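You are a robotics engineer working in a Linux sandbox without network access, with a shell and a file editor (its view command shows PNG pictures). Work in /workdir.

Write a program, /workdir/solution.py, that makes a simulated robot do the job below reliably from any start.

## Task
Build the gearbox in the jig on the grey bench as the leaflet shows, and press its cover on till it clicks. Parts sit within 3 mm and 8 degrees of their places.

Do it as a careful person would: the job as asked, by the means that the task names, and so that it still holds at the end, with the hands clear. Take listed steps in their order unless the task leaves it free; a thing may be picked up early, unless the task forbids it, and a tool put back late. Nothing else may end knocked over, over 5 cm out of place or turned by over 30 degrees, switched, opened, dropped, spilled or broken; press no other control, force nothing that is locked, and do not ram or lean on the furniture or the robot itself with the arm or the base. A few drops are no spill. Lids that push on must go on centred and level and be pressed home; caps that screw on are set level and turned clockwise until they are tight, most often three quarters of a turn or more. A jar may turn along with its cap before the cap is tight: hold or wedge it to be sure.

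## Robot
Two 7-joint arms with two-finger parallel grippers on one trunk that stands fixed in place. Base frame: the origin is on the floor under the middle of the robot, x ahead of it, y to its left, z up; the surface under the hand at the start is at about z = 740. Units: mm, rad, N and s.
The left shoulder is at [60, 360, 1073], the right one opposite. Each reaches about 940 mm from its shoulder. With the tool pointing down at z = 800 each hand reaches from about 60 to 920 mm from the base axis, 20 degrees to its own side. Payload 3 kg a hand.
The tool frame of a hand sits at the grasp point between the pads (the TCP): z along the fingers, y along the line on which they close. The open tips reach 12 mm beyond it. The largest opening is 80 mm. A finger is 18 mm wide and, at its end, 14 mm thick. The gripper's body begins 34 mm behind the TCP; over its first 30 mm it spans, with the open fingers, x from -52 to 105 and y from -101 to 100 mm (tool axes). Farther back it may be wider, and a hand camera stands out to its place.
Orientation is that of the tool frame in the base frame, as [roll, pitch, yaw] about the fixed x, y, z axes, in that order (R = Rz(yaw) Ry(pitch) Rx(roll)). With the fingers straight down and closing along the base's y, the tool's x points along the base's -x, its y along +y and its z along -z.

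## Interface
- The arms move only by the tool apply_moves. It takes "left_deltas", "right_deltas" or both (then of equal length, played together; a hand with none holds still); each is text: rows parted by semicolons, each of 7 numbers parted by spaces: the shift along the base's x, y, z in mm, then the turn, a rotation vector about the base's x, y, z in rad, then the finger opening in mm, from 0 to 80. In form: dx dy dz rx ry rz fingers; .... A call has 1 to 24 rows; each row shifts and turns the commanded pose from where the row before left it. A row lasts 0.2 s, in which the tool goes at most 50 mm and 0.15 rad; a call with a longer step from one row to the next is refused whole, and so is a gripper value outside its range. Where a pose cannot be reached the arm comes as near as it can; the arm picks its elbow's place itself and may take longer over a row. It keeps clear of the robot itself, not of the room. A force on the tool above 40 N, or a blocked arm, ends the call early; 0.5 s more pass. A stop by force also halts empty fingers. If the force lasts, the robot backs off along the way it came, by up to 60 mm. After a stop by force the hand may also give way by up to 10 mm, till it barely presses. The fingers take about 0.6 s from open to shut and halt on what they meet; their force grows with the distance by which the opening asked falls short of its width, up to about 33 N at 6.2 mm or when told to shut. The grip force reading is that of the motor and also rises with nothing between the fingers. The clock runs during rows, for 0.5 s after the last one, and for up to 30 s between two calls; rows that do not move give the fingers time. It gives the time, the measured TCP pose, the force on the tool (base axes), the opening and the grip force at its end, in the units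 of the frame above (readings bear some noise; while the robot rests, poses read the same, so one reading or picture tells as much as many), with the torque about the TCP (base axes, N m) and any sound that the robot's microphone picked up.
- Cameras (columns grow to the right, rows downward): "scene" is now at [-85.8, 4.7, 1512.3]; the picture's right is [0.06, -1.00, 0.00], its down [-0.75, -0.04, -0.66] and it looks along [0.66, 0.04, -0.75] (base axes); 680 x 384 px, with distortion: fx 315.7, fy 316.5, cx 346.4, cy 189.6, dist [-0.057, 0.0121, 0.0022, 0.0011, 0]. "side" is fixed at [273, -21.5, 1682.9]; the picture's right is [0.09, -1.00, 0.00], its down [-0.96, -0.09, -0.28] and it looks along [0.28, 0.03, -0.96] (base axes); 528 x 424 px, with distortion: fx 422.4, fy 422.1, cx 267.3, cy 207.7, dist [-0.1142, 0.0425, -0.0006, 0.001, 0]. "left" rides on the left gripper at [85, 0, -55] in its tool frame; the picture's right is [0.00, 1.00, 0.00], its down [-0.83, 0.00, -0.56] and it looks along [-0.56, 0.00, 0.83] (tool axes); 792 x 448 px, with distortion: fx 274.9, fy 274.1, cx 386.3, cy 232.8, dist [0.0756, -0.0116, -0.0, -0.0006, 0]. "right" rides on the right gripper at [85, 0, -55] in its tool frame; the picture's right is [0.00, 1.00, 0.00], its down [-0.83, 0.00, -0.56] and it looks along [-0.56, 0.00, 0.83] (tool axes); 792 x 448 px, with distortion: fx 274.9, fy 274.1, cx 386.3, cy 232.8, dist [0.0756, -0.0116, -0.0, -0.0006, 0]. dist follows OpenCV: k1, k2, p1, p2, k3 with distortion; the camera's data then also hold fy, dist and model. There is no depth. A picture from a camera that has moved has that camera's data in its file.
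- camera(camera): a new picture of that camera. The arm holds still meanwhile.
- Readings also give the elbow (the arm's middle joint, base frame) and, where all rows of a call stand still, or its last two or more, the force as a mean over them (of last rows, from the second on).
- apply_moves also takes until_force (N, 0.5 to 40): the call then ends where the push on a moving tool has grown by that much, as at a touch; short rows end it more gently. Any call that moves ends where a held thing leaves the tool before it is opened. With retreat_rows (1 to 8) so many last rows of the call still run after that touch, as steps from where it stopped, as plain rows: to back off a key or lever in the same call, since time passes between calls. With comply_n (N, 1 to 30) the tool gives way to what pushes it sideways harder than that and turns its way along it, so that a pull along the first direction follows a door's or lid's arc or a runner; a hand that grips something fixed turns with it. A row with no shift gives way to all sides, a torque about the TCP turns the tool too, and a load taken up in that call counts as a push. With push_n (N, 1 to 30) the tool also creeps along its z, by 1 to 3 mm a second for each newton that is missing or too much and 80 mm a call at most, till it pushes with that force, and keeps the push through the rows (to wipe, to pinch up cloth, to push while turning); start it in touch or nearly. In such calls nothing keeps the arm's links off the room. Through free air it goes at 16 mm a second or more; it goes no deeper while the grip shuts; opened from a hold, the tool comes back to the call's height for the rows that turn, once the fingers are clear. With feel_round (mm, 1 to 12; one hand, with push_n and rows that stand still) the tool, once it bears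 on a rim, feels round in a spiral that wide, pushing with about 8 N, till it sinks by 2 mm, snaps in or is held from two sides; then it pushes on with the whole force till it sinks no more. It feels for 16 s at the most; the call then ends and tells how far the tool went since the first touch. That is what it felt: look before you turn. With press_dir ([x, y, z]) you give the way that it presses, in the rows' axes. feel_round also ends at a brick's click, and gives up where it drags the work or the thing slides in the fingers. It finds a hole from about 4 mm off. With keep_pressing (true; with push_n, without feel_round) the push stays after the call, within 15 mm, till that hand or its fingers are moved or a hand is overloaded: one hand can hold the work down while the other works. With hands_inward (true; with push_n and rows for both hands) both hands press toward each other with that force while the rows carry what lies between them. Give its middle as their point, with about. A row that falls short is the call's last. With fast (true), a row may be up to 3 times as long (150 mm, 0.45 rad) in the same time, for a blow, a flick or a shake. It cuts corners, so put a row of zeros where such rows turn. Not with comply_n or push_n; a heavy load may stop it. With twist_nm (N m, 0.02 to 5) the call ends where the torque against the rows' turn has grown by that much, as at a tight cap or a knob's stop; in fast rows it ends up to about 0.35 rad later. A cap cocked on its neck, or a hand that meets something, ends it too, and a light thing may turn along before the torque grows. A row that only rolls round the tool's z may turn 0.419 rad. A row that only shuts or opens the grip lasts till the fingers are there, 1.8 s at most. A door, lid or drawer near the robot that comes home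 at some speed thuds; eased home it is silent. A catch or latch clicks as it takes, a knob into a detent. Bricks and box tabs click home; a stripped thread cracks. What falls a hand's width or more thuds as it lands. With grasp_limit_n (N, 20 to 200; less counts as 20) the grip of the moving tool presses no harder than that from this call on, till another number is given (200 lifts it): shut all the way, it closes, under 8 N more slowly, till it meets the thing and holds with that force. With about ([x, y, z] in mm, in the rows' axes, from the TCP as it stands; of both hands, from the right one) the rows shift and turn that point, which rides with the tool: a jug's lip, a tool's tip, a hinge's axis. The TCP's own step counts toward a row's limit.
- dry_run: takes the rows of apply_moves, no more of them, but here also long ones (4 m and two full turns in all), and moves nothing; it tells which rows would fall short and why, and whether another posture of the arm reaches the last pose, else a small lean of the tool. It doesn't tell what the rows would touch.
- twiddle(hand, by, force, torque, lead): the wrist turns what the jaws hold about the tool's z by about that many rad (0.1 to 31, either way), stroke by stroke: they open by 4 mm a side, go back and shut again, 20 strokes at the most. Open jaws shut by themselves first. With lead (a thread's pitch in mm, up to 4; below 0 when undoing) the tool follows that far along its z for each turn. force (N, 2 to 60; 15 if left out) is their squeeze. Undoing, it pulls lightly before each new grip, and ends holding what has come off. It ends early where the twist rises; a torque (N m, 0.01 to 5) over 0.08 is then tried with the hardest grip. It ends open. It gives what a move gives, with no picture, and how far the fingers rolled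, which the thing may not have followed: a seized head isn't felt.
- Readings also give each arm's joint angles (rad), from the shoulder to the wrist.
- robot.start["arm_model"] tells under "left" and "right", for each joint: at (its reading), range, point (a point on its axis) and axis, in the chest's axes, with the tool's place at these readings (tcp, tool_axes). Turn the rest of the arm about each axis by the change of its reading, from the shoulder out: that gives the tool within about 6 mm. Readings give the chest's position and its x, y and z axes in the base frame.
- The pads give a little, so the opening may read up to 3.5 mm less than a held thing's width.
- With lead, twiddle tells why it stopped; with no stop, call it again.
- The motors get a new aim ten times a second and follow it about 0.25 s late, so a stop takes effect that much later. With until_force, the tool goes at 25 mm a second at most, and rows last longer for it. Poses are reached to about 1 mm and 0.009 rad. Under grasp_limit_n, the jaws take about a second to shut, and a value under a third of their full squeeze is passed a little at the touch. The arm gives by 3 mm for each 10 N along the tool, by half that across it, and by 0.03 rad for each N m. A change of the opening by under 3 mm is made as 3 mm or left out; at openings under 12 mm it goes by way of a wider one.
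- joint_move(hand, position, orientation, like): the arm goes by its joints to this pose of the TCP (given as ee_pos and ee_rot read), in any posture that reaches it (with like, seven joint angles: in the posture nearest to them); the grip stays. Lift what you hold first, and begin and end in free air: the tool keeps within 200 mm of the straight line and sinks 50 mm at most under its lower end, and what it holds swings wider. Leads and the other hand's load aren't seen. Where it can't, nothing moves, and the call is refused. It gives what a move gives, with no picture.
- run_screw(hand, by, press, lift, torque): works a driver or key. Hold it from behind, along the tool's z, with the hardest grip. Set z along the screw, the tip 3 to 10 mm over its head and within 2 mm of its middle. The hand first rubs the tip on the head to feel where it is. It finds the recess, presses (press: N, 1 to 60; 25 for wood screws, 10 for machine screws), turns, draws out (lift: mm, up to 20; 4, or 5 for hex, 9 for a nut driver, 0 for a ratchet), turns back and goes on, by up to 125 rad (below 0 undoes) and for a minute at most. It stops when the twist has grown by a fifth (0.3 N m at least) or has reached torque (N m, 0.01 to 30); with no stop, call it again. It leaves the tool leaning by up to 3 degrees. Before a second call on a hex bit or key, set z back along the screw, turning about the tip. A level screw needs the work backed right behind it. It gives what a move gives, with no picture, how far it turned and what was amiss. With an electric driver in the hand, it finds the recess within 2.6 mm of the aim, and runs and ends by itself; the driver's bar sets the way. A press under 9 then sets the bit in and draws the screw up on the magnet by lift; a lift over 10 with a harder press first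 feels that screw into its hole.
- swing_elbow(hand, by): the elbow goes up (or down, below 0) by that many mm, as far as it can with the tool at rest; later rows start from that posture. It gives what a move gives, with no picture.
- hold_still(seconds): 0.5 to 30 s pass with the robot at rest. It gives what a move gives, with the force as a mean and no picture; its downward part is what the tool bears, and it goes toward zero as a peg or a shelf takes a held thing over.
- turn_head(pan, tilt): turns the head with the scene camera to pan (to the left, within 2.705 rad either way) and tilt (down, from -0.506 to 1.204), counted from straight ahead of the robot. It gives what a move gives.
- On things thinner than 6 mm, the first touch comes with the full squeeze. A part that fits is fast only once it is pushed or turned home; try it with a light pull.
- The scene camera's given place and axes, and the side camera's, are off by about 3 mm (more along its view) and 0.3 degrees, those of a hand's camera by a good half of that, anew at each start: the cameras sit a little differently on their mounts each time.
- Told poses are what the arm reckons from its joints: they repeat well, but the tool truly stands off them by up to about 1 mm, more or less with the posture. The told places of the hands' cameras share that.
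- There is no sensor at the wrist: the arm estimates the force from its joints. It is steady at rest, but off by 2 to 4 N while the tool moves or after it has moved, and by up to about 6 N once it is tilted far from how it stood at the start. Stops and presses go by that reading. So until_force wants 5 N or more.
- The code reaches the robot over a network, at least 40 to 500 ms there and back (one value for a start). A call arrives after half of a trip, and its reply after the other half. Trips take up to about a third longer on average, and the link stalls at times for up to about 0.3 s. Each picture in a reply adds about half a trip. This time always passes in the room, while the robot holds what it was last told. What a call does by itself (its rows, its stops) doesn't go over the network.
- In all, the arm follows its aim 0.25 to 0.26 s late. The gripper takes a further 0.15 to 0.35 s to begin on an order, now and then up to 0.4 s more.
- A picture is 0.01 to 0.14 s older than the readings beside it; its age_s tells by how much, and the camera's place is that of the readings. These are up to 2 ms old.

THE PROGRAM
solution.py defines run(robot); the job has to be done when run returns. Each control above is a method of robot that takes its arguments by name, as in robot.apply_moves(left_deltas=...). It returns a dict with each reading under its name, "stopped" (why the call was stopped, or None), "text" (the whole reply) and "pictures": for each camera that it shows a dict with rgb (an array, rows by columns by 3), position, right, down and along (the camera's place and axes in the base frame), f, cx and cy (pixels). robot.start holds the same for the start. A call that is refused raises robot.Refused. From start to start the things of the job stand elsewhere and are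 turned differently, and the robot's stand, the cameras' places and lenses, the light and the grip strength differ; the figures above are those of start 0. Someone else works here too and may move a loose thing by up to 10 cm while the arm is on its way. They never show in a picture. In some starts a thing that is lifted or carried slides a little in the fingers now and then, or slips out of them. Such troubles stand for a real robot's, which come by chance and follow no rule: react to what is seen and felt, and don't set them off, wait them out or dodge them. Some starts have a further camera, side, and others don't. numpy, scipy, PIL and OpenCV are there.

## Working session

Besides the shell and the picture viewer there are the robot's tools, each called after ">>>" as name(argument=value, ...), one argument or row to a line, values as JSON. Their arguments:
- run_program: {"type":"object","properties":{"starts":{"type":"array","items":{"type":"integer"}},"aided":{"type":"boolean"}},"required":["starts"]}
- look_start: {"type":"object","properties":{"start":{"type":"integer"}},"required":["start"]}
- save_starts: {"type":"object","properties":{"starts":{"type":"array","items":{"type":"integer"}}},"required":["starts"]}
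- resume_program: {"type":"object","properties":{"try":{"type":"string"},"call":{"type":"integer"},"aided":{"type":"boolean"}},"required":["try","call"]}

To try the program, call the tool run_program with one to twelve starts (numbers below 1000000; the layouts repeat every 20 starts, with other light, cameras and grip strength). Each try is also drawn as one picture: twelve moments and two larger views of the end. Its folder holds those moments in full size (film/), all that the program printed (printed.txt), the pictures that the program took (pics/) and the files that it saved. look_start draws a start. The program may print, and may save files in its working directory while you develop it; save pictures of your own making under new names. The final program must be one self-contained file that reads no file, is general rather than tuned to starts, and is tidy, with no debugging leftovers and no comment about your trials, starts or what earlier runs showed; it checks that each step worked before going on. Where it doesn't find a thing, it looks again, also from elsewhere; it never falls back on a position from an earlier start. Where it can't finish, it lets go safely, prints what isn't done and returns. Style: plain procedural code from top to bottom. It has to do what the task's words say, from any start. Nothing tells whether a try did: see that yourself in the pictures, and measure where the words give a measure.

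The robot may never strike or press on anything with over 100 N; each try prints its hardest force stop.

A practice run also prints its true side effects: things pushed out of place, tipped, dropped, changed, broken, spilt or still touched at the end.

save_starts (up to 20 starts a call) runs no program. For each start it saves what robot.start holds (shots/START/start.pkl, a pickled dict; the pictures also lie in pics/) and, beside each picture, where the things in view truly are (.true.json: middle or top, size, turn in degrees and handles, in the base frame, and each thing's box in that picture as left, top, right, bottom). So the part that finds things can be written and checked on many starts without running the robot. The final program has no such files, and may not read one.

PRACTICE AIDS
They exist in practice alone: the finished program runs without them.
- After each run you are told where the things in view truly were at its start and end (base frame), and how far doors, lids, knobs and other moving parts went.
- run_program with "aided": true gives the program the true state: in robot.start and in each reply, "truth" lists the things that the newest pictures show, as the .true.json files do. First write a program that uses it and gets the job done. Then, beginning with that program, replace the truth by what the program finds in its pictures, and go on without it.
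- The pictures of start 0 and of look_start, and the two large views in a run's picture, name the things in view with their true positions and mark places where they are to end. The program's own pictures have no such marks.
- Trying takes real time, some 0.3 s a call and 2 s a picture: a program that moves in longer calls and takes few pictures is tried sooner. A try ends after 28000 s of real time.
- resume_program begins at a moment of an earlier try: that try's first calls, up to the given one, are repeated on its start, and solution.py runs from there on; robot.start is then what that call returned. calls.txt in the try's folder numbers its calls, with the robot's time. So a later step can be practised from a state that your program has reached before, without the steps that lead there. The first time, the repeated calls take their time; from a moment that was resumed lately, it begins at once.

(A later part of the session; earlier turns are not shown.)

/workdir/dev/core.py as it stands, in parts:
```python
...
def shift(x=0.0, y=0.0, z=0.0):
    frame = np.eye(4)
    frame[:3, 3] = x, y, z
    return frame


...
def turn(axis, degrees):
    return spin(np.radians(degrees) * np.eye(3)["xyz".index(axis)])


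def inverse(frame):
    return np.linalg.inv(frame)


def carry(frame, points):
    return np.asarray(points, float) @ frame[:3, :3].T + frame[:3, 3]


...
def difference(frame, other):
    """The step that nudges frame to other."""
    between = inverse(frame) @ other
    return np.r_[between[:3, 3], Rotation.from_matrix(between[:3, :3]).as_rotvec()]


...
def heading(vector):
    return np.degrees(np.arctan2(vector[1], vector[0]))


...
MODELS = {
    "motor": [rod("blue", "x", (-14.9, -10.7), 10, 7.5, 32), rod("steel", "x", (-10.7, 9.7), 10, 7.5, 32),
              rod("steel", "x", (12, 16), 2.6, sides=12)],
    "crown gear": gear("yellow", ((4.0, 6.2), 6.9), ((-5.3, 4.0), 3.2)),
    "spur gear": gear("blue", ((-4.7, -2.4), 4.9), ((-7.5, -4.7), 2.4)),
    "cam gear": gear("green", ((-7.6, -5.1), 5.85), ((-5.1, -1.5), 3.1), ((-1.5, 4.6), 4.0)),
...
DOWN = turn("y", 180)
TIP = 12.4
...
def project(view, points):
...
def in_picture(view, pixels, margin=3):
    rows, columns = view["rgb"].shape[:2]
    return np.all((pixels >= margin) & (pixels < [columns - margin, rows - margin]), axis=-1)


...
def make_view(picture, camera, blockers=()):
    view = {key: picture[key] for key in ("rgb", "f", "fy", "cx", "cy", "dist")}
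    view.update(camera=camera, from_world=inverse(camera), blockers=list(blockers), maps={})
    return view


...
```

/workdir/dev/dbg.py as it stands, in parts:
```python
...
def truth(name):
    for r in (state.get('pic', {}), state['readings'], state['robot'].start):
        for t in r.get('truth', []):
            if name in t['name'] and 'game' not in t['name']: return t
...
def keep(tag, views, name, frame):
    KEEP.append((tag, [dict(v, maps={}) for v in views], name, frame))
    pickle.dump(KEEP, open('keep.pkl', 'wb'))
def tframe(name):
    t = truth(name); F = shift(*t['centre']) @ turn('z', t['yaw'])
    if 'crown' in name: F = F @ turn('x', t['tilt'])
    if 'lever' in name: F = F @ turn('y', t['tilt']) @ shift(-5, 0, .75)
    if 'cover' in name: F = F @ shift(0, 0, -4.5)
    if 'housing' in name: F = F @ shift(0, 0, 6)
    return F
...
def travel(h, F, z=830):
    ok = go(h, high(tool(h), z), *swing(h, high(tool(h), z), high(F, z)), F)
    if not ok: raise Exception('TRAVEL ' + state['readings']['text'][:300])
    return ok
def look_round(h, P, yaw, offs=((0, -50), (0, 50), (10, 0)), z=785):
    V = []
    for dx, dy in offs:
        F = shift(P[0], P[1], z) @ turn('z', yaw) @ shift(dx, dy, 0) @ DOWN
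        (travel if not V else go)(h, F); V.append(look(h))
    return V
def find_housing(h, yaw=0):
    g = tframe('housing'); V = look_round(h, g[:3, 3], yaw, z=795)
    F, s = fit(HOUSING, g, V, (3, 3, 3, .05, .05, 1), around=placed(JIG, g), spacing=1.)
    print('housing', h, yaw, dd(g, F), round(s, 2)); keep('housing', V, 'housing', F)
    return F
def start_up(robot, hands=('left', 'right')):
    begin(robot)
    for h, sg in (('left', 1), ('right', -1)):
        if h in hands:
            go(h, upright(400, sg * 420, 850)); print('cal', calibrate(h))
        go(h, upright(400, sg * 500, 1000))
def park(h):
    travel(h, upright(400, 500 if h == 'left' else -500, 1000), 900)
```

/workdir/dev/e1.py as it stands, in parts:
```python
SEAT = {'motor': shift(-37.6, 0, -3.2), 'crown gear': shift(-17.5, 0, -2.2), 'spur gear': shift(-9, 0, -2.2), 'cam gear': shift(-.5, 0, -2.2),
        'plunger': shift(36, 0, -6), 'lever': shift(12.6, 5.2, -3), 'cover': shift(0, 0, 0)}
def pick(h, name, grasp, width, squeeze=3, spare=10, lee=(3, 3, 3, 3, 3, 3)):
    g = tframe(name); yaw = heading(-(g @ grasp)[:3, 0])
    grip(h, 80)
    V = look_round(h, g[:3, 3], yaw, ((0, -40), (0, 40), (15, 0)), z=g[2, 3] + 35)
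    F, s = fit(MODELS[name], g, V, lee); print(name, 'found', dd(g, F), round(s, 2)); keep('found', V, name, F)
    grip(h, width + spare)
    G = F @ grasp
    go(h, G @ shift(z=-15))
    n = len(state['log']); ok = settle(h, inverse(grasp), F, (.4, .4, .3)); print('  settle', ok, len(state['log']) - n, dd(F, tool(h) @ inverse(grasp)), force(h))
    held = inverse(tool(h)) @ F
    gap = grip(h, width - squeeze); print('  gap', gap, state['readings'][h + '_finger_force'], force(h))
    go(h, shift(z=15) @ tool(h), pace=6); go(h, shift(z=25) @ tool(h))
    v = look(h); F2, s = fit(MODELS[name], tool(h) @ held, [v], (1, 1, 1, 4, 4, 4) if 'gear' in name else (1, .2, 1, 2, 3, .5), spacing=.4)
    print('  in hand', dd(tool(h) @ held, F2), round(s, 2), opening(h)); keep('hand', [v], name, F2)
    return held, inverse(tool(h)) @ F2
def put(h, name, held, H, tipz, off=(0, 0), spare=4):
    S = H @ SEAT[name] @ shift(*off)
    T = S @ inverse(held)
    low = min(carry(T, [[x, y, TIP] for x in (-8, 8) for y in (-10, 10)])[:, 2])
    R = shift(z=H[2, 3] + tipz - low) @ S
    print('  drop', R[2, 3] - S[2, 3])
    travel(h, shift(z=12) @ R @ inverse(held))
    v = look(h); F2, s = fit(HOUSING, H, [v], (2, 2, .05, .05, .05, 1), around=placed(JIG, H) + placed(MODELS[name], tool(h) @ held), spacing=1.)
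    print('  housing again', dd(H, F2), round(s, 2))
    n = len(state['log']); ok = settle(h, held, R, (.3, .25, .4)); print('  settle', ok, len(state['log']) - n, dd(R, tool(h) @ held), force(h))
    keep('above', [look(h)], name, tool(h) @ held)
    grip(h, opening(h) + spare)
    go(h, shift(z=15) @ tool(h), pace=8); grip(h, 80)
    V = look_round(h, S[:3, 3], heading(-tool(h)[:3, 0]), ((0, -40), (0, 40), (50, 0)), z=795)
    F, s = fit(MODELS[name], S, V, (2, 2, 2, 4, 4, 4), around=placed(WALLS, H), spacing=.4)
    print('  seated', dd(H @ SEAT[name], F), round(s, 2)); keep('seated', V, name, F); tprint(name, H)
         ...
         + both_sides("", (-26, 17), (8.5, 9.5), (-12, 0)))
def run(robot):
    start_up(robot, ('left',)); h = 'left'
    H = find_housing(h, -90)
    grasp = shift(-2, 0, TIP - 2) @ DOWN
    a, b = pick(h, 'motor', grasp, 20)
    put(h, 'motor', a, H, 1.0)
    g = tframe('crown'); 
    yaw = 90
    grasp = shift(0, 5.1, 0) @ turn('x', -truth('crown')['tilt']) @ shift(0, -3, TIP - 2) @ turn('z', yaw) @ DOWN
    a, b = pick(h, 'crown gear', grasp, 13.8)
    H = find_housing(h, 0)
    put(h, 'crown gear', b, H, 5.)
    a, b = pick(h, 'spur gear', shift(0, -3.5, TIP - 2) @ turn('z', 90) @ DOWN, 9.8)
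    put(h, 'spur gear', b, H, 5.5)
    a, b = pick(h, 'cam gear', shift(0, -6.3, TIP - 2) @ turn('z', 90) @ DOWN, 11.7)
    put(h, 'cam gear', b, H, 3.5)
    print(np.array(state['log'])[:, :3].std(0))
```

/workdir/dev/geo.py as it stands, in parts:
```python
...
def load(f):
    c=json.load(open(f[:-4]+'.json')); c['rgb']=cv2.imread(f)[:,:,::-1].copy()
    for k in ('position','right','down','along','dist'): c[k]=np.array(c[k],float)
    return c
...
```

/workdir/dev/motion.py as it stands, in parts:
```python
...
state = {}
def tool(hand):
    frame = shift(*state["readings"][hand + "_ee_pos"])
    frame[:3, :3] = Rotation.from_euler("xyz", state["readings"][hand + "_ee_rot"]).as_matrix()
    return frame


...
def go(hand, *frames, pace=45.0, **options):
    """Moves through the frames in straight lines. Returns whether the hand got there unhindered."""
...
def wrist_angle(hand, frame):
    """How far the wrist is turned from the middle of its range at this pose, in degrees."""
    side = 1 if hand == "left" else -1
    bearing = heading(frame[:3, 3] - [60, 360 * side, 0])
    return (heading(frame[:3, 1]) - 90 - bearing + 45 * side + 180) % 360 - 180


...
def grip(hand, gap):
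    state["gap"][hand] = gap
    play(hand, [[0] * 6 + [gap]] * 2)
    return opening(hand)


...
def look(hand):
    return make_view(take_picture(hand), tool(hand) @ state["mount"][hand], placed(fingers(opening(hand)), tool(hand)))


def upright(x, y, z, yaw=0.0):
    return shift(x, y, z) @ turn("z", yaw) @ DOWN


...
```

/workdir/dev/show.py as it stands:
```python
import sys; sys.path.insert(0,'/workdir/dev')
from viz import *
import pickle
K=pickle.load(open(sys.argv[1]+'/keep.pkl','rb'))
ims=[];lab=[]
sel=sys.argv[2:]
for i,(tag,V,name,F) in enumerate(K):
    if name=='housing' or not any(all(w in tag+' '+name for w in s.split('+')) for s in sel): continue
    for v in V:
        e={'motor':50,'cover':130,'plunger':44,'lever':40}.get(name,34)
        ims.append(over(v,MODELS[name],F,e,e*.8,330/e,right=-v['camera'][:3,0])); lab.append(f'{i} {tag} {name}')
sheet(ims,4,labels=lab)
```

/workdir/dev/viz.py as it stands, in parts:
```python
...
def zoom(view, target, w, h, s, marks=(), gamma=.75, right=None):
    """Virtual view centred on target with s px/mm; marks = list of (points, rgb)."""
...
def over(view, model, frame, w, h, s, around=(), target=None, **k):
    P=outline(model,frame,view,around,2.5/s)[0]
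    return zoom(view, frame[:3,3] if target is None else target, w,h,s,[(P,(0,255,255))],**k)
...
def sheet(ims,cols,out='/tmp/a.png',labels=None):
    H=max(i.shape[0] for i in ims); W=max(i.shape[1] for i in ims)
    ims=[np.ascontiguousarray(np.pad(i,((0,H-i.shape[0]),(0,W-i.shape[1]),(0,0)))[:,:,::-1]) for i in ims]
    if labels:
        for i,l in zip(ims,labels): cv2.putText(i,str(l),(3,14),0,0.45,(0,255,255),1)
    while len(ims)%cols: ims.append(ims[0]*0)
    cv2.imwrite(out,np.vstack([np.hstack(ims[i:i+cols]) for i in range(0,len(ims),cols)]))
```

View /tmp/a.png

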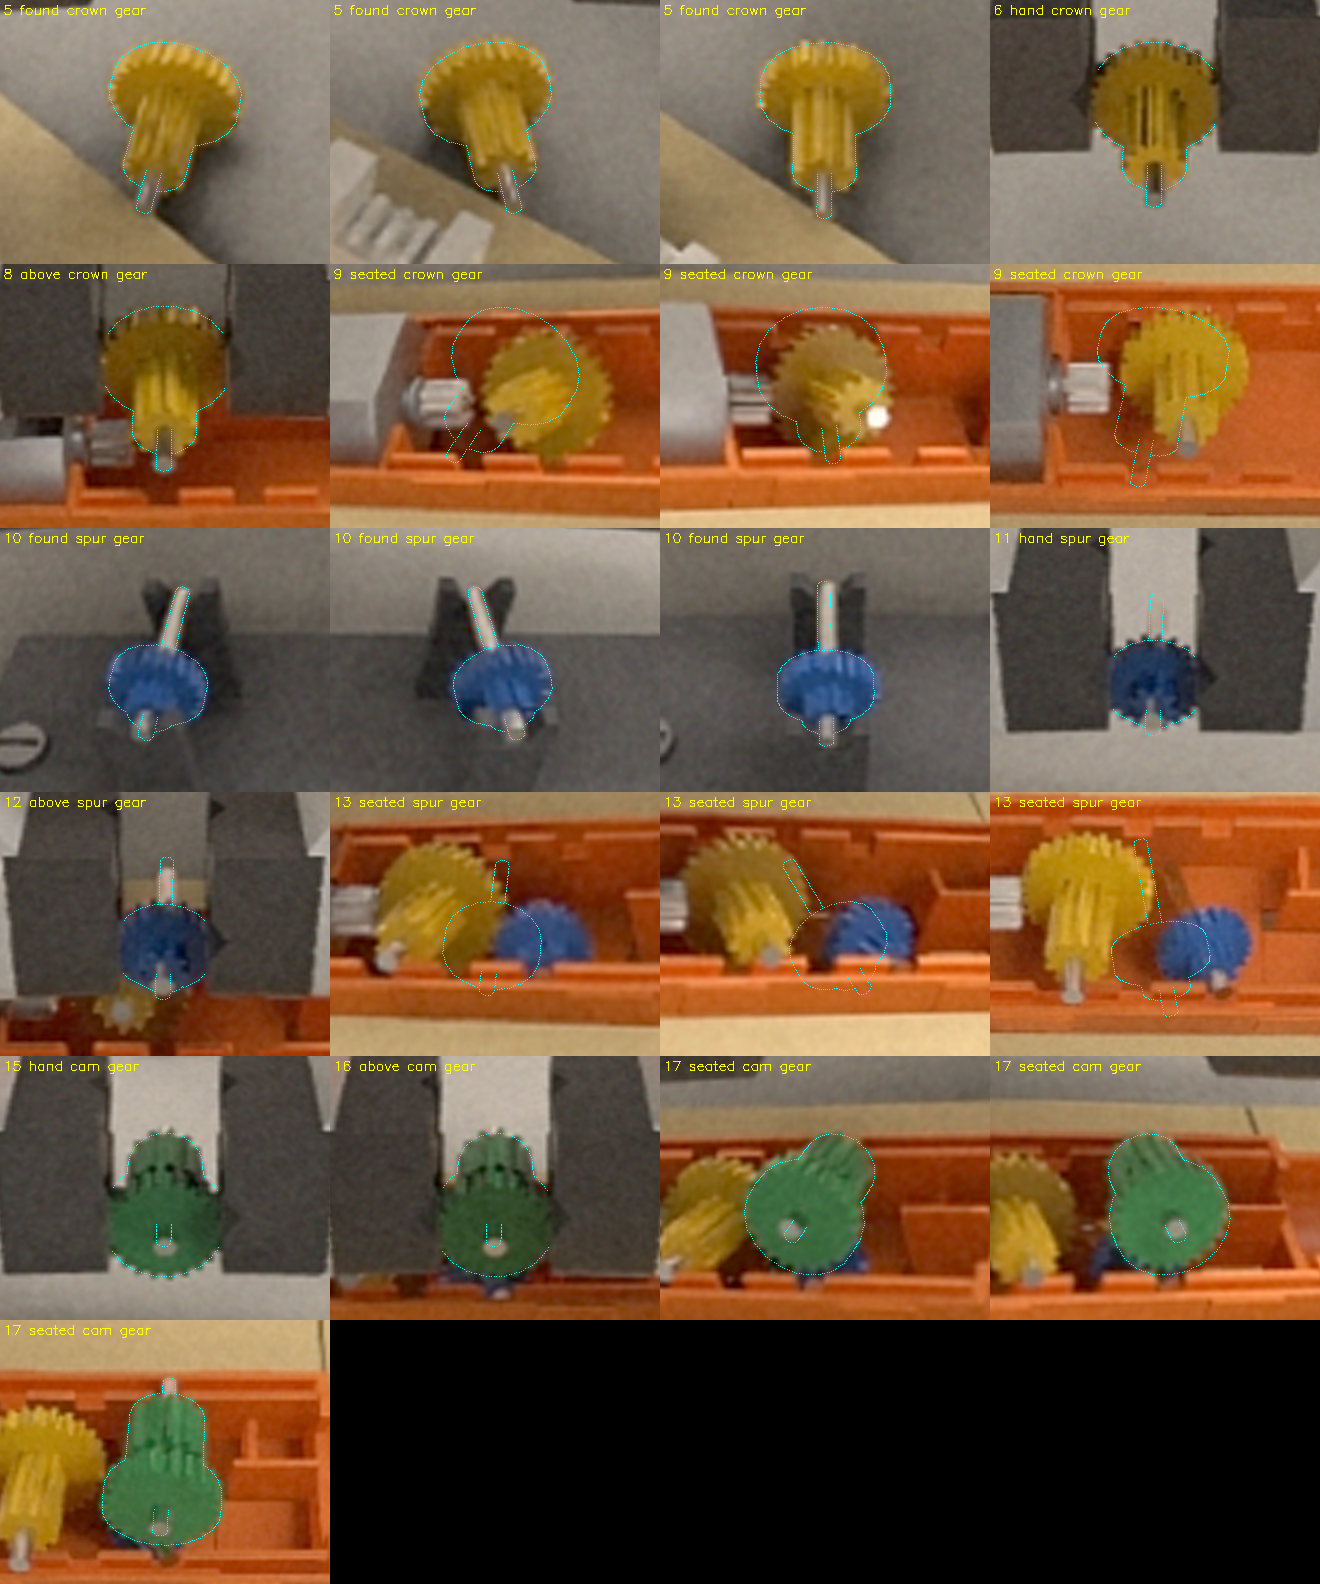

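```bash
cd /workdir; cat > /tmp/h.py <<'E'
import sys; sys.path.insert(0,'dev')
from viz import *
import geo, glob
from scipy.spatial.transform import Rotation as Rot
m=np.array([-1.21,-0.23,-2.74,-0.06,-0.31,0.06])
def mk(f):
    c=geo.load(f); A=np.array([c['right'],c['down'],c['along']]); u,s,vt=np.linalg.svd(A); A=u@vt
    C=np.eye(4); C[:3,3]=c['position']+m[:3]@A; C[:3,:3]=(Rot.from_rotvec(m[3:6]/100).as_matrix().T@A).T
    return make_view(c,C)
fs=sorted(glob.glob('runs/006_start15/pics/0*_right.png'))[1:]
ims=[];lab=[]
for P in ([575,197,760],[575,113,760]):
  for i,f in enumerate(fs):
    v=mk(f); d=np.linalg.norm(v['camera'][:3,3]-P)
    if d<135 and in_picture(v,project(v,np.array(P,float)),20) and carry(v['from_world'],P)[2]>20:
        ims.append(zoom(v,P,36,30,9.5,gamma=.55)); lab.append(f'{i} {(v["camera"][:3,3]-P).round()}')
sheet(ims,4,labels=lab)
E
python /tmp/h.py
```

```text
(no output)
```

View /tmp/a.png

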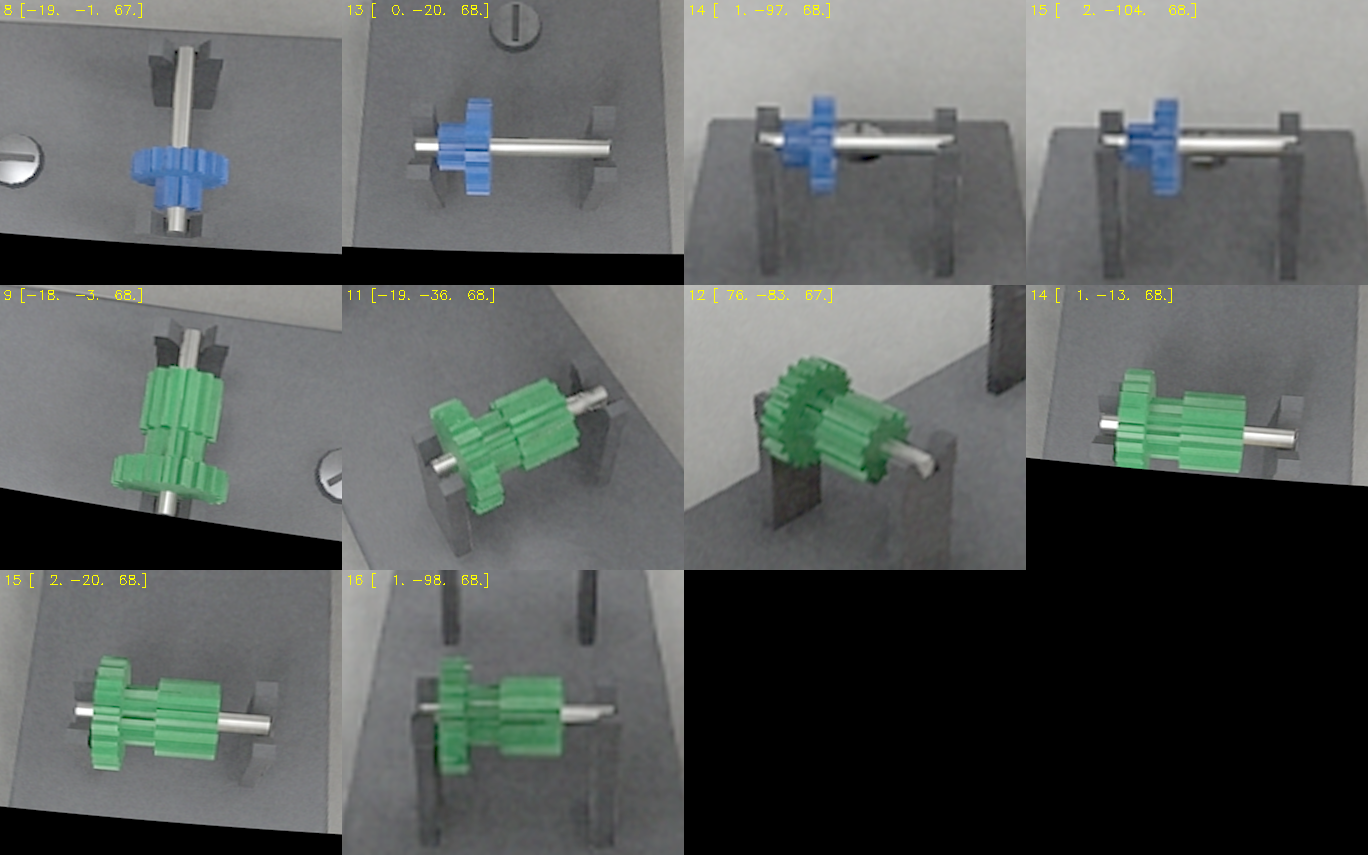

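```bash
cd /workdir; python - <<'E'
s=open('dev/e1.py').read()
s=s[:s.index('def run(robot)')]
s=s.replace("def pick(h, name, grasp, width, squeeze=3, spare=10, lee=(3, 3, 3, 3, 3, 3)):","def pick(h, name, grasp, width, squeeze=3, spare=10, lee=(3, 3, 3, 3, 3, 3), final=None):")
s=s.replace("    held = inverse(tool(h)) @ F\n","""    held = inverse(tool(h)) @ F
    keep('before', [look(h)], name, F)
    if final is not None: held = inverse(final)
    elif 'crown' in name or 'spur' in name or 'cam' in name: held = inverse(grasp) @ shift(*(difference(inverse(grasp), held)[:3] * [1, 0, 1]))
""").replace("gap = grip(h, width - squeeze)","gap = grip(h, max(0, width - squeeze))")
s=s.replace("(1, 1, 1, 4, 4, 4) if 'gear' in name","(.5, .2, .5, 2, .1, 1) if 'gear' in name")
s=s.replace("""    low = min(carry(T, [[x, y, TIP] for x in (-8, 8) for y in (-10, 10)])[:, 2])
    R = shift(z=H[2, 3] + tipz - low) @ S""","    R = shift(z=tipz) @ S").replace("(.3, .25, .4)","(.4, .25, .5)")
s=s.replace("    V = look_round(h, S[:3, 3], heading(-tool(h)[:3, 0]), ((0, -40), (0, 40), (50, 0)), z=795)","    V = look_round(h, S[:3, 3], heading(-tool(h)[:3, 0]), ((20, -40), (20, 40), (50, 0)), z=795)")
open('dev/e1.py','w').write(s)
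E
cat > dev/e2.py <<'E'
def run(robot):
    start_up(robot, ('left',)); h = 'left'
    H = find_housing(h, -90)
    grasp = shift(-2, 0, TIP - 2) @ DOWN
    a, b = pick(h, 'motor', grasp, 20)
    put(h, 'motor', a, H, 6.0)
    H = find_housing(h, -90)
    t = truth('crown'); tilt = 20.5 if t['tilt'] > 10 else 3
    flip = min((0, 180), key=lambda f: abs(wrist_angle(h, tframe('crown') @ turn('z', f) @ DOWN)))
    final = shift(2, 5.1, TIP + 3.6) @ turn('z', flip) @ DOWN
    grasp = shift(2, 5.1, 3.6) @ turn('x', -tilt * 0) @ shift(0, 0, TIP) @ turn('z', flip) @ DOWN
    a, b = pick(h, 'crown gear', grasp, 2.2, spare=6)
    put(h, 'crown gear', a, H, 3.4)
    a, b = pick(h, 'spur gear', shift(2, -3.55, TIP + 2.8) @ DOWN, 2.3, spare=6)
    put(h, 'spur gear', a, H, 4.5)
    a, b = pick(h, 'cam gear', shift(2, -1.5, TIP + 2.4) @ DOWN, 12.2, spare=6)
    put(h, 'cam gear', a, H, 3.4)
    print(np.array(state['log'])[:, :3].std(0))
E
cat dev/core.py dev/motion.py dev/dbg.py dev/e1.py dev/e2.py > solution.py
```

```text
(no output)
```

>>> run_program(
  starts=[15],
  aided=true,
)

```text
start 15: the program ran to its end; ended at 191 s after 167 calls; force stops 0; side effects: none; picture: runs/012_start15/film.png
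truly, at the start (base frame, mm): pinion motor middle [518.0, -28.0, 748.0], turned 33.0 degrees; yellow crown gear middle [649.0, 150.0, 745.0], turned 37.0 degrees; blue spur gear middle [575.0, 197.0, 760.0], turned -90.0 degrees; green cam gear middle [575.0, 113.0, 760.0], turned -90.0 degrees; white plunger middle [575.0, -160.0, 757.0], turned 90.0 degrees; black lever middle [543.0, -69.0, 747.0], turned -176.0 degrees; labelled cover middle [676.0, -181.0, 754.0], turned -93.0 degrees; pond disc middle [600.0, -405.0, 754.0], turned -90.0 degrees; orange fish middle [730.0, -360.0, 759.0], turned -140.0 degrees; orange fish middle [730.0, -404.0, 759.0], turned -90.0 degrees; orange fish middle [730.0, -448.0, 759.0], turned -40.0 degrees; purple fish middle [730.0, -492.0, 759.0], turned -115.0 degrees; purple fish middle [730.0, -536.0, 759.0], turned -65.0 degrees; open housing middle [615.0, -20.0, 754.0], turned -90.0 degrees; gearbox leaflet middle [850.0, -94.0, 873.0], turned -87.0 degrees; purple fish middle [730.0, -580.0, 759.0], turned -15.0 degrees
truly, at the end (base frame, mm): pinion motor middle [614.0, 18.0, 757.0], turned -90.0 degrees; yellow crown gear middle [614.0, -2.0, 758.0], turned -90.0 degrees; blue spur gear middle [614.0, -10.0, 758.0], turned -91.0 degrees; green cam gear middle [615.0, -18.0, 758.0], turned -90.0 degrees; white plunger middle [575.0, -160.0, 757.0], turned 90.0 degrees; black lever middle [543.0, -69.0, 747.0], turned -176.0 degrees; labelled cover middle [676.0, -181.0, 754.0], turned -93.0 degrees; open housing middle [615.0, -19.0, 754.0], turned -90.0 degrees; gearbox leaflet middle [850.0, -94.0, 873.0], turned -87.0 degrees; orange fish middle [730.0, -360.0, 759.0], turned -140.0 degrees; pond disc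 middle [600.0, -405.0, 754.0], turned -90.0 degrees; game tub middle [615.0, -619.0, 755.0], turned -90.0 degrees; orange fish middle [730.0, -404.0, 759.0], turned -90.0 degrees; orange fish middle [730.0, -448.0, 759.0], turned -40.0 degrees; purple fish middle [730.0, -492.0, 759.0], turned -115.0 degrees; game motor middle [566.0, -781.0, 748.0], turned -4.0 degrees
cal 0.96428573
housing left -90 [-0.48 -0.55 -0.47  0.01  0.04 -0.03] 0.83
motor found [-0.19  0.99 -1.4   0.66  0.01  0.55] 0.8
  settle True 1 [ 0.04 -0.26 -0.09  0.23 -0.01 -0.05] [ 0.1  1.2 -0.3]
  gap 19.0 10.4 [ 0.2  1.1 -0.7]
  in hand [ 1.85 -0.21 -0.7  -0.42 -0.25  0.06] 1.0 19.0
  drop 6.0
  housing again [-0.25  0.09  0.02 -0.    0.    0.06] 0.86
  settle True 17 [ 0.09 -0.26 -0.88  0.08  0.25 -0.07] [ 2.3 -1.4  1.3]
  seated [-0.2  -1.21 -0.4   3.68 -0.13  0.39] 0.59
   truth motor [-37.52  -0.47  -2.56] -90.0 0
housing left -90 [-0.26 -0.81 -0.54  0.    0.02  0.08] 0.83
crown gear found [-0.46  0.6  -0.65 -4.8   0.08 -5.62] 0.99
  settle True 7 [-0.22  0.51 -0.27  0.01 -0.03  0.48] [ 0.2  0.5 -1.1]
  gap 1.0 45.7 [ 0.2  0.4 -1.1]
  in hand [ 0.17 -0.06 -0.15 -1.7   0.    0.36] 0.98 1.0
  drop 3.3999999999999773
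  housing again [ 0.23  0.17  0.03 -0.   -0.01 -0.1 ] 0.68
  settle True 7 [-0.2   0.02 -0.1  -0.04 -0.13 -0.2 ] [ 0.2  0.9 -0.4]
  seated [ 0.18 -0.26  0.53 -0.88 -3.14  0.48] 0.69
   truth crown gear [-16.74  -0.17  -1.46] -90.0 22
spur gear found [-0.39 -0.53  0.11 -0.06  0.12 -0.47] 0.91
  settle True 5 [ 0.01  0.4   0.22  0.38 -0.   -0.32] [-0.5  1.2 -0.1]
  gap 1.0 45.4 [-0.3  0.6 -0.6]
  in hand [-0.04  0.05 -0.06  0.02 -0.   -0.16] 0.95 1.0
  drop 4.5
  housing again [-0.75  0.23  0.03  0.    0.01 -0.05] 0.65
  settle True 3 [-0.23 -0.1  -0.29 -0.21 -0.13  0.22] [-0.3  2.2 -0.6]
  seated [ 0.48 -0.57  0.01 -1.03  0.66 -2.  ] 0.7
   truth spur gear [-8.74 -0.18 -1.46] -91.0 22
cam gear found [-0.39 -0.73 -0.46  0.33  1.12 -0.11] 0.75
  settle True 1 [ 0.23  0.22 -0.09 -0.   -0.09 -0.11] [-0.5  2.  -0.5]
  gap 11.6 13.7 [-0.5  1.9 -0.5]
  in hand [ 0.23 -0.17 -0.17 -1.68  0.   -0.81] 0.59 11.6
  drop 3.3999999999999773
  housing again [ 0.14  0.22  0.03  0.    0.01 -0.32] 0.68
  settle True 1 [ 0.23  0.03 -0.07  0.09 -0.02  0.05] [ 0.   1.9 -0.3]
  seated [ 0.31 -0.3  -0.2  -1.93  0.96 -0.27] 0.71
   truth cam gear [-0.73  0.81 -1.46] -90.0 22
[0.33 0.39 0.52]
```

```bash
cd /workdir; python dev/show.py runs/012_start15 before hand+gear above+gear seated+cam
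```

```text
(no output)
```

View /tmp/a.png

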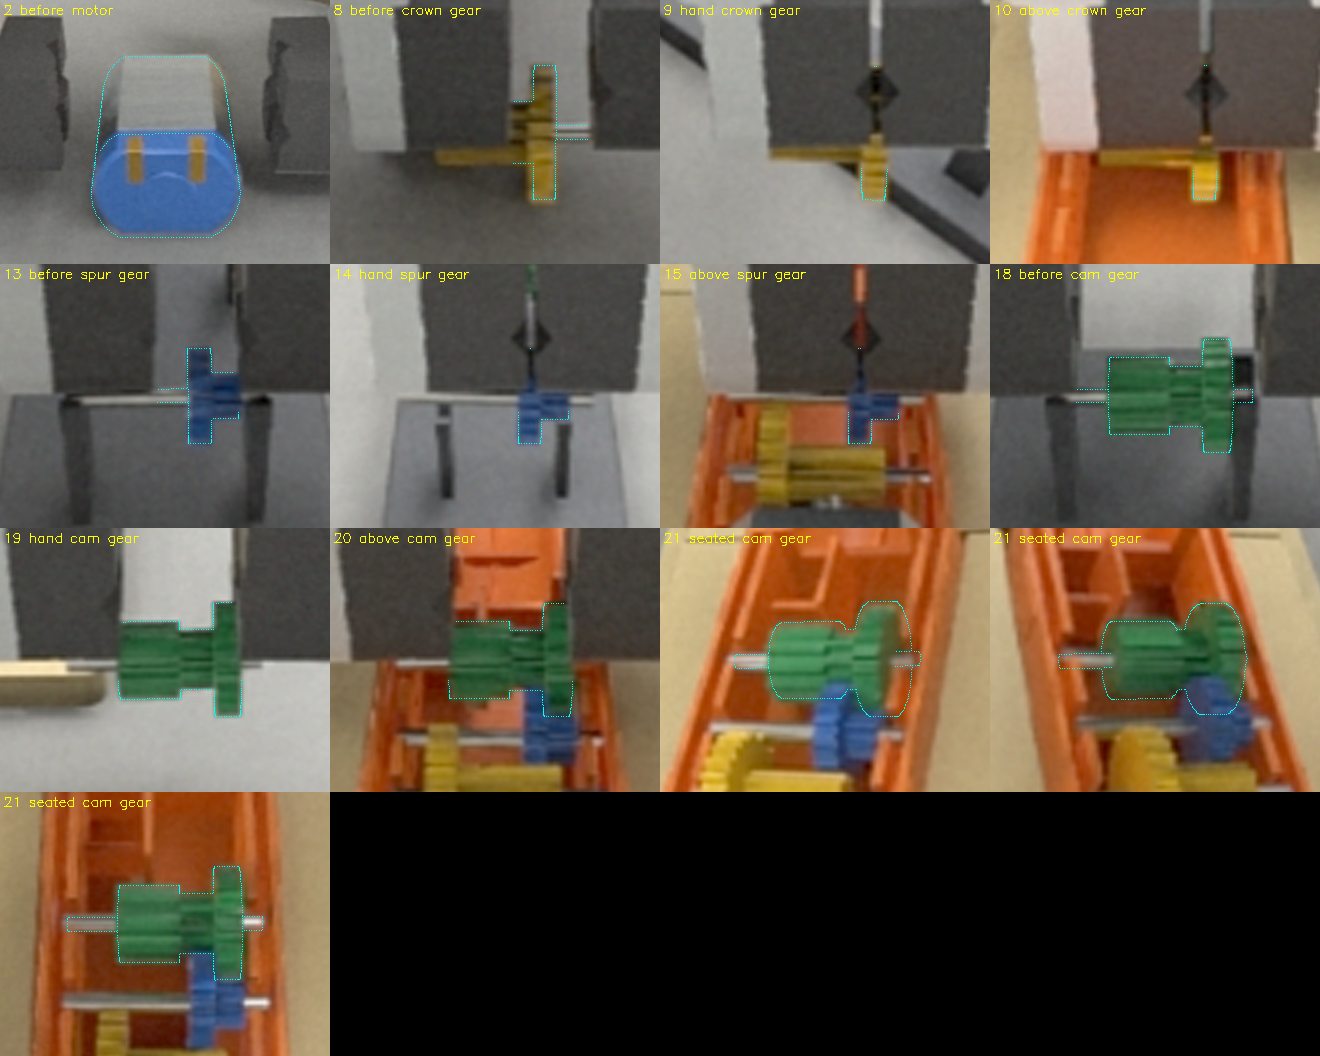

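```bash
cd /workdir; sed -i "s/'plunger': shift(36, 0, -6)/'plunger': shift(36, 0, -6) @ turn('z', 180)/" dev/e1.py
cat > dev/e3.py <<'E'
def run(robot):
    start_up(robot); h = 'left'
    H = find_housing(h, -90)
    a, b = pick(h, 'plunger', shift(2, 0, TIP - .5) @ turn('z', 180) @ DOWN, 7.5, spare=6)
    put(h, 'plunger', a, H, 7.3)
    a, b = pick(h, 'lever', shift(0, 0, TIP - .5) @ DOWN, 6.4, spare=6)
    put(h, 'lever', a, H, 4.3)
    keep('all', look_round(h, carry(H, [25, 0, 0]), 0, ((0, -30), (0, 30), (60, 0)), z=790), 'lever', H @ SEAT['lever'])
    park(h); h = 'right'
    g = tframe('cover')
    V = look_round(h, g[:3, 3], 0, ((-20, -60), (-20, 60), (-20, 0)), z=795) + look_round(h, g[:3, 3], 90, ((-40, 0), (-40, 50), (0, 50), (50, 0)), z=800)
    keep('cover', V, 'cover', g)
    travel(h, upright(480, -80, 900, 0), 900)
    for yaw in (0, 90):
        go(h, upright(480, -80, 900, yaw))
        travel('left', shift(480, 120, 1000) @ turn('z', -90) @ turn('y', -56) @ DOWN, 1000)
        keep('hand%d' % yaw, [look('left')], 'housing', tool(h))
E
cat dev/core.py dev/motion.py dev/dbg.py dev/e1.py dev/e3.py > solution.py; tail -3 runs/012_start15/calls.txt
```

```text
165 189.4 s camera
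166 190.7 s apply_moves
167 190.9 s camera
```

>>> resume_program(
  try="012_start15",
  call=167,
  aided=true,
)

```text
start 15: the program ran to its end; ended at 346 s after 131 calls; force stops 0; side effects: none; picture: runs/013_start15/film.png
truly, at the start (base frame, mm): pinion motor middle [518.0, -28.0, 748.0], turned 33.0 degrees; yellow crown gear middle [649.0, 150.0, 745.0], turned 37.0 degrees; blue spur gear middle [575.0, 197.0, 760.0], turned -90.0 degrees; green cam gear middle [575.0, 113.0, 760.0], turned -90.0 degrees; white plunger middle [575.0, -160.0, 757.0], turned 90.0 degrees; black lever middle [543.0, -69.0, 747.0], turned -176.0 degrees; labelled cover middle [676.0, -181.0, 754.0], turned -93.0 degrees; pond disc middle [600.0, -405.0, 754.0], turned -90.0 degrees; orange fish middle [730.0, -360.0, 759.0], turned -140.0 degrees; orange fish middle [730.0, -404.0, 759.0], turned -90.0 degrees; orange fish middle [730.0, -448.0, 759.0], turned -40.0 degrees; purple fish middle [730.0, -492.0, 759.0], turned -115.0 degrees; purple fish middle [730.0, -536.0, 759.0], turned -65.0 degrees; open housing middle [615.0, -20.0, 754.0], turned -90.0 degrees; gearbox leaflet middle [850.0, -94.0, 873.0], turned -87.0 degrees; purple fish middle [730.0, -580.0, 759.0], turned -15.0 degrees
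truly, at the end (base frame, mm): pinion motor middle [614.0, 18.0, 757.0], turned -90.0 degrees; yellow crown gear middle [614.0, -2.0, 758.0], turned -90.0 degrees; blue spur gear middle [614.0, -10.0, 758.0], turned -91.0 degrees; green cam gear middle [614.0, -18.0, 758.0], turned -90.0 degrees; white plunger middle [614.0, -55.0, 754.0], turned 92.0 degrees; black lever middle [620.0, -37.0, 757.0], turned -89.0 degrees; labelled cover middle [676.0, -181.0, 754.0], turned -93.0 degrees; open housing middle [614.0, -19.0, 754.0], turned -90.0 degrees; gearbox leaflet middle [850.0, -94.0, 873.0], turned -87.0 degrees; pond disc middle [600.0, -405.0, 754.0], turned -90.0 degrees; orange fish middle [730.0, -360.0, 759.0], turned -140.0 degrees; orange fish middle [730.0, -404.0, 759.0], turned -90.0 degrees
cal 0.97619045
cal 0.91939235
housing left -90 [-0.42 -0.8  -0.29 -0.01  0.09  0.01] 0.79
plunger found [ 0.9   0.4  -0.59  1.42  0.34 -0.  ] 0.86
  settle True 7 [ 0.02 -0.51 -0.38 -0.    0.06 -0.22] [ 0.5  1.  -1.8]
  gap 6.1 38.6 [ 0.4  1.  -1.7]
  in hand [-1.14 -0.08  2.49  0.83  9.92 -0.08] 0.29 6.5
  drop 7.2999999999999545
  housing again [-0.11  0.32  0.05 -0.    0.01 -0.01] 0.38
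  settle True 11 [ 0.45 -0.37 -0.17  0.03  0.03  0.22] [ 0.4  1.3 -1.3]
  seated [ 0.36 -0.73  0.75  0.47  0.06  0.75] 0.88
   truth plunger [36.43  0.79 -5.65] 91.0 0
lever found [ 0.92 -0.15 -0.77  0.39  0.75 -0.01] 0.82
  settle True 2 [ 0.17  0.09 -0.28 -0.18  0.03 -0.24] [ 0.   2.  -0.9]
  gap 5.4 11.2 [-0.1  2.1 -0.9]
  in hand [ 1.16  0.06 -0.67  1.52 -0.13 -0.2 ] 0.98 5.4
  drop 4.2999999999999545
  housing again [-0.27  0.29  0.03 -0.    0.02  0.02] 0.63
  settle True 13 [-0.14 -0.37 -0.71 -0.19 -0.12 -0.28] [ 1.9 -2.5  4.1]
  seated [-0.95  0.06  2.13  0.41  6.39  0.47] 0.64
   truth lever [18.43  5.79 -2.68] -89.0 0
```

```bash
cd /workdir; python dev/show.py runs/013_start15 plunger lever
```

```text
(no output)
```

View /tmp/a.png

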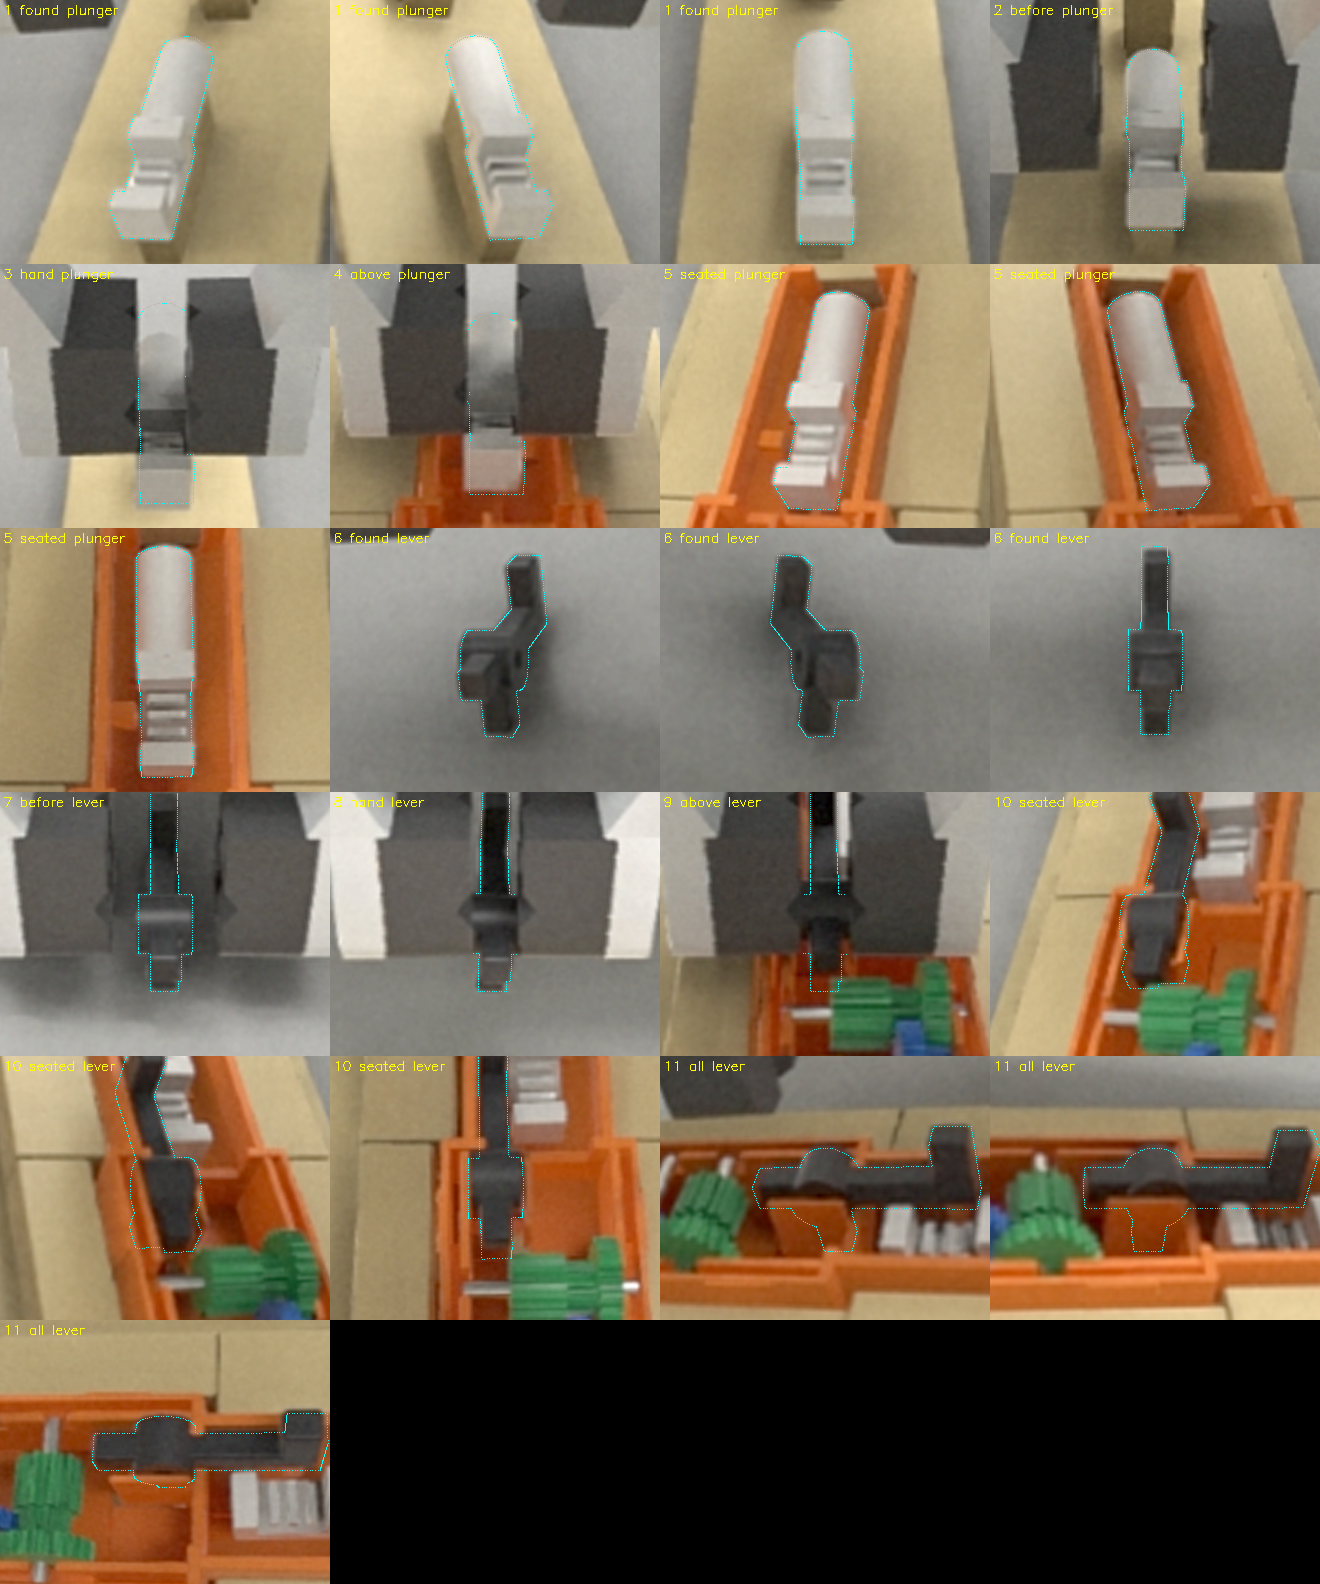

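```bash
cd /workdir; cat > /tmp/h.py <<'E'
import sys; sys.path.insert(0,'dev')
from viz import *
import pickle
K=pickle.load(open('runs/013_start15/keep.pkl','rb'))
ims=[]
for tag,V,name,F in K:
    if tag=='cover':
        for v in V: ims.append(over(v,MODELS['cover'],F,130,52,5.3,right=-v['camera'][:3,0]))
sheet(ims,2)
ims=[]
for tag,V,name,F in K:
    if tag in('hand0','hand90'):
        v=V[0]; P=carry(F,[[x,y,z] for x in (-52,105) for y in (-101,100) for z in (-34,-64)]+[[0,0,0]])
        im=cv2.resize(v['rgb'],None,fx=1.6,fy=1.6,interpolation=cv2.INTER_CUBIC)
        for p in project(v,P): cv2.circle(im,tuple((p*1.6).astype(int)),3,(255,0,0),-1)
        ims.append(im[::-1,::-1])
sheet(ims,1,'/tmp/b.png')
E
python /tmp/h.py
```

```text
(no output)
```

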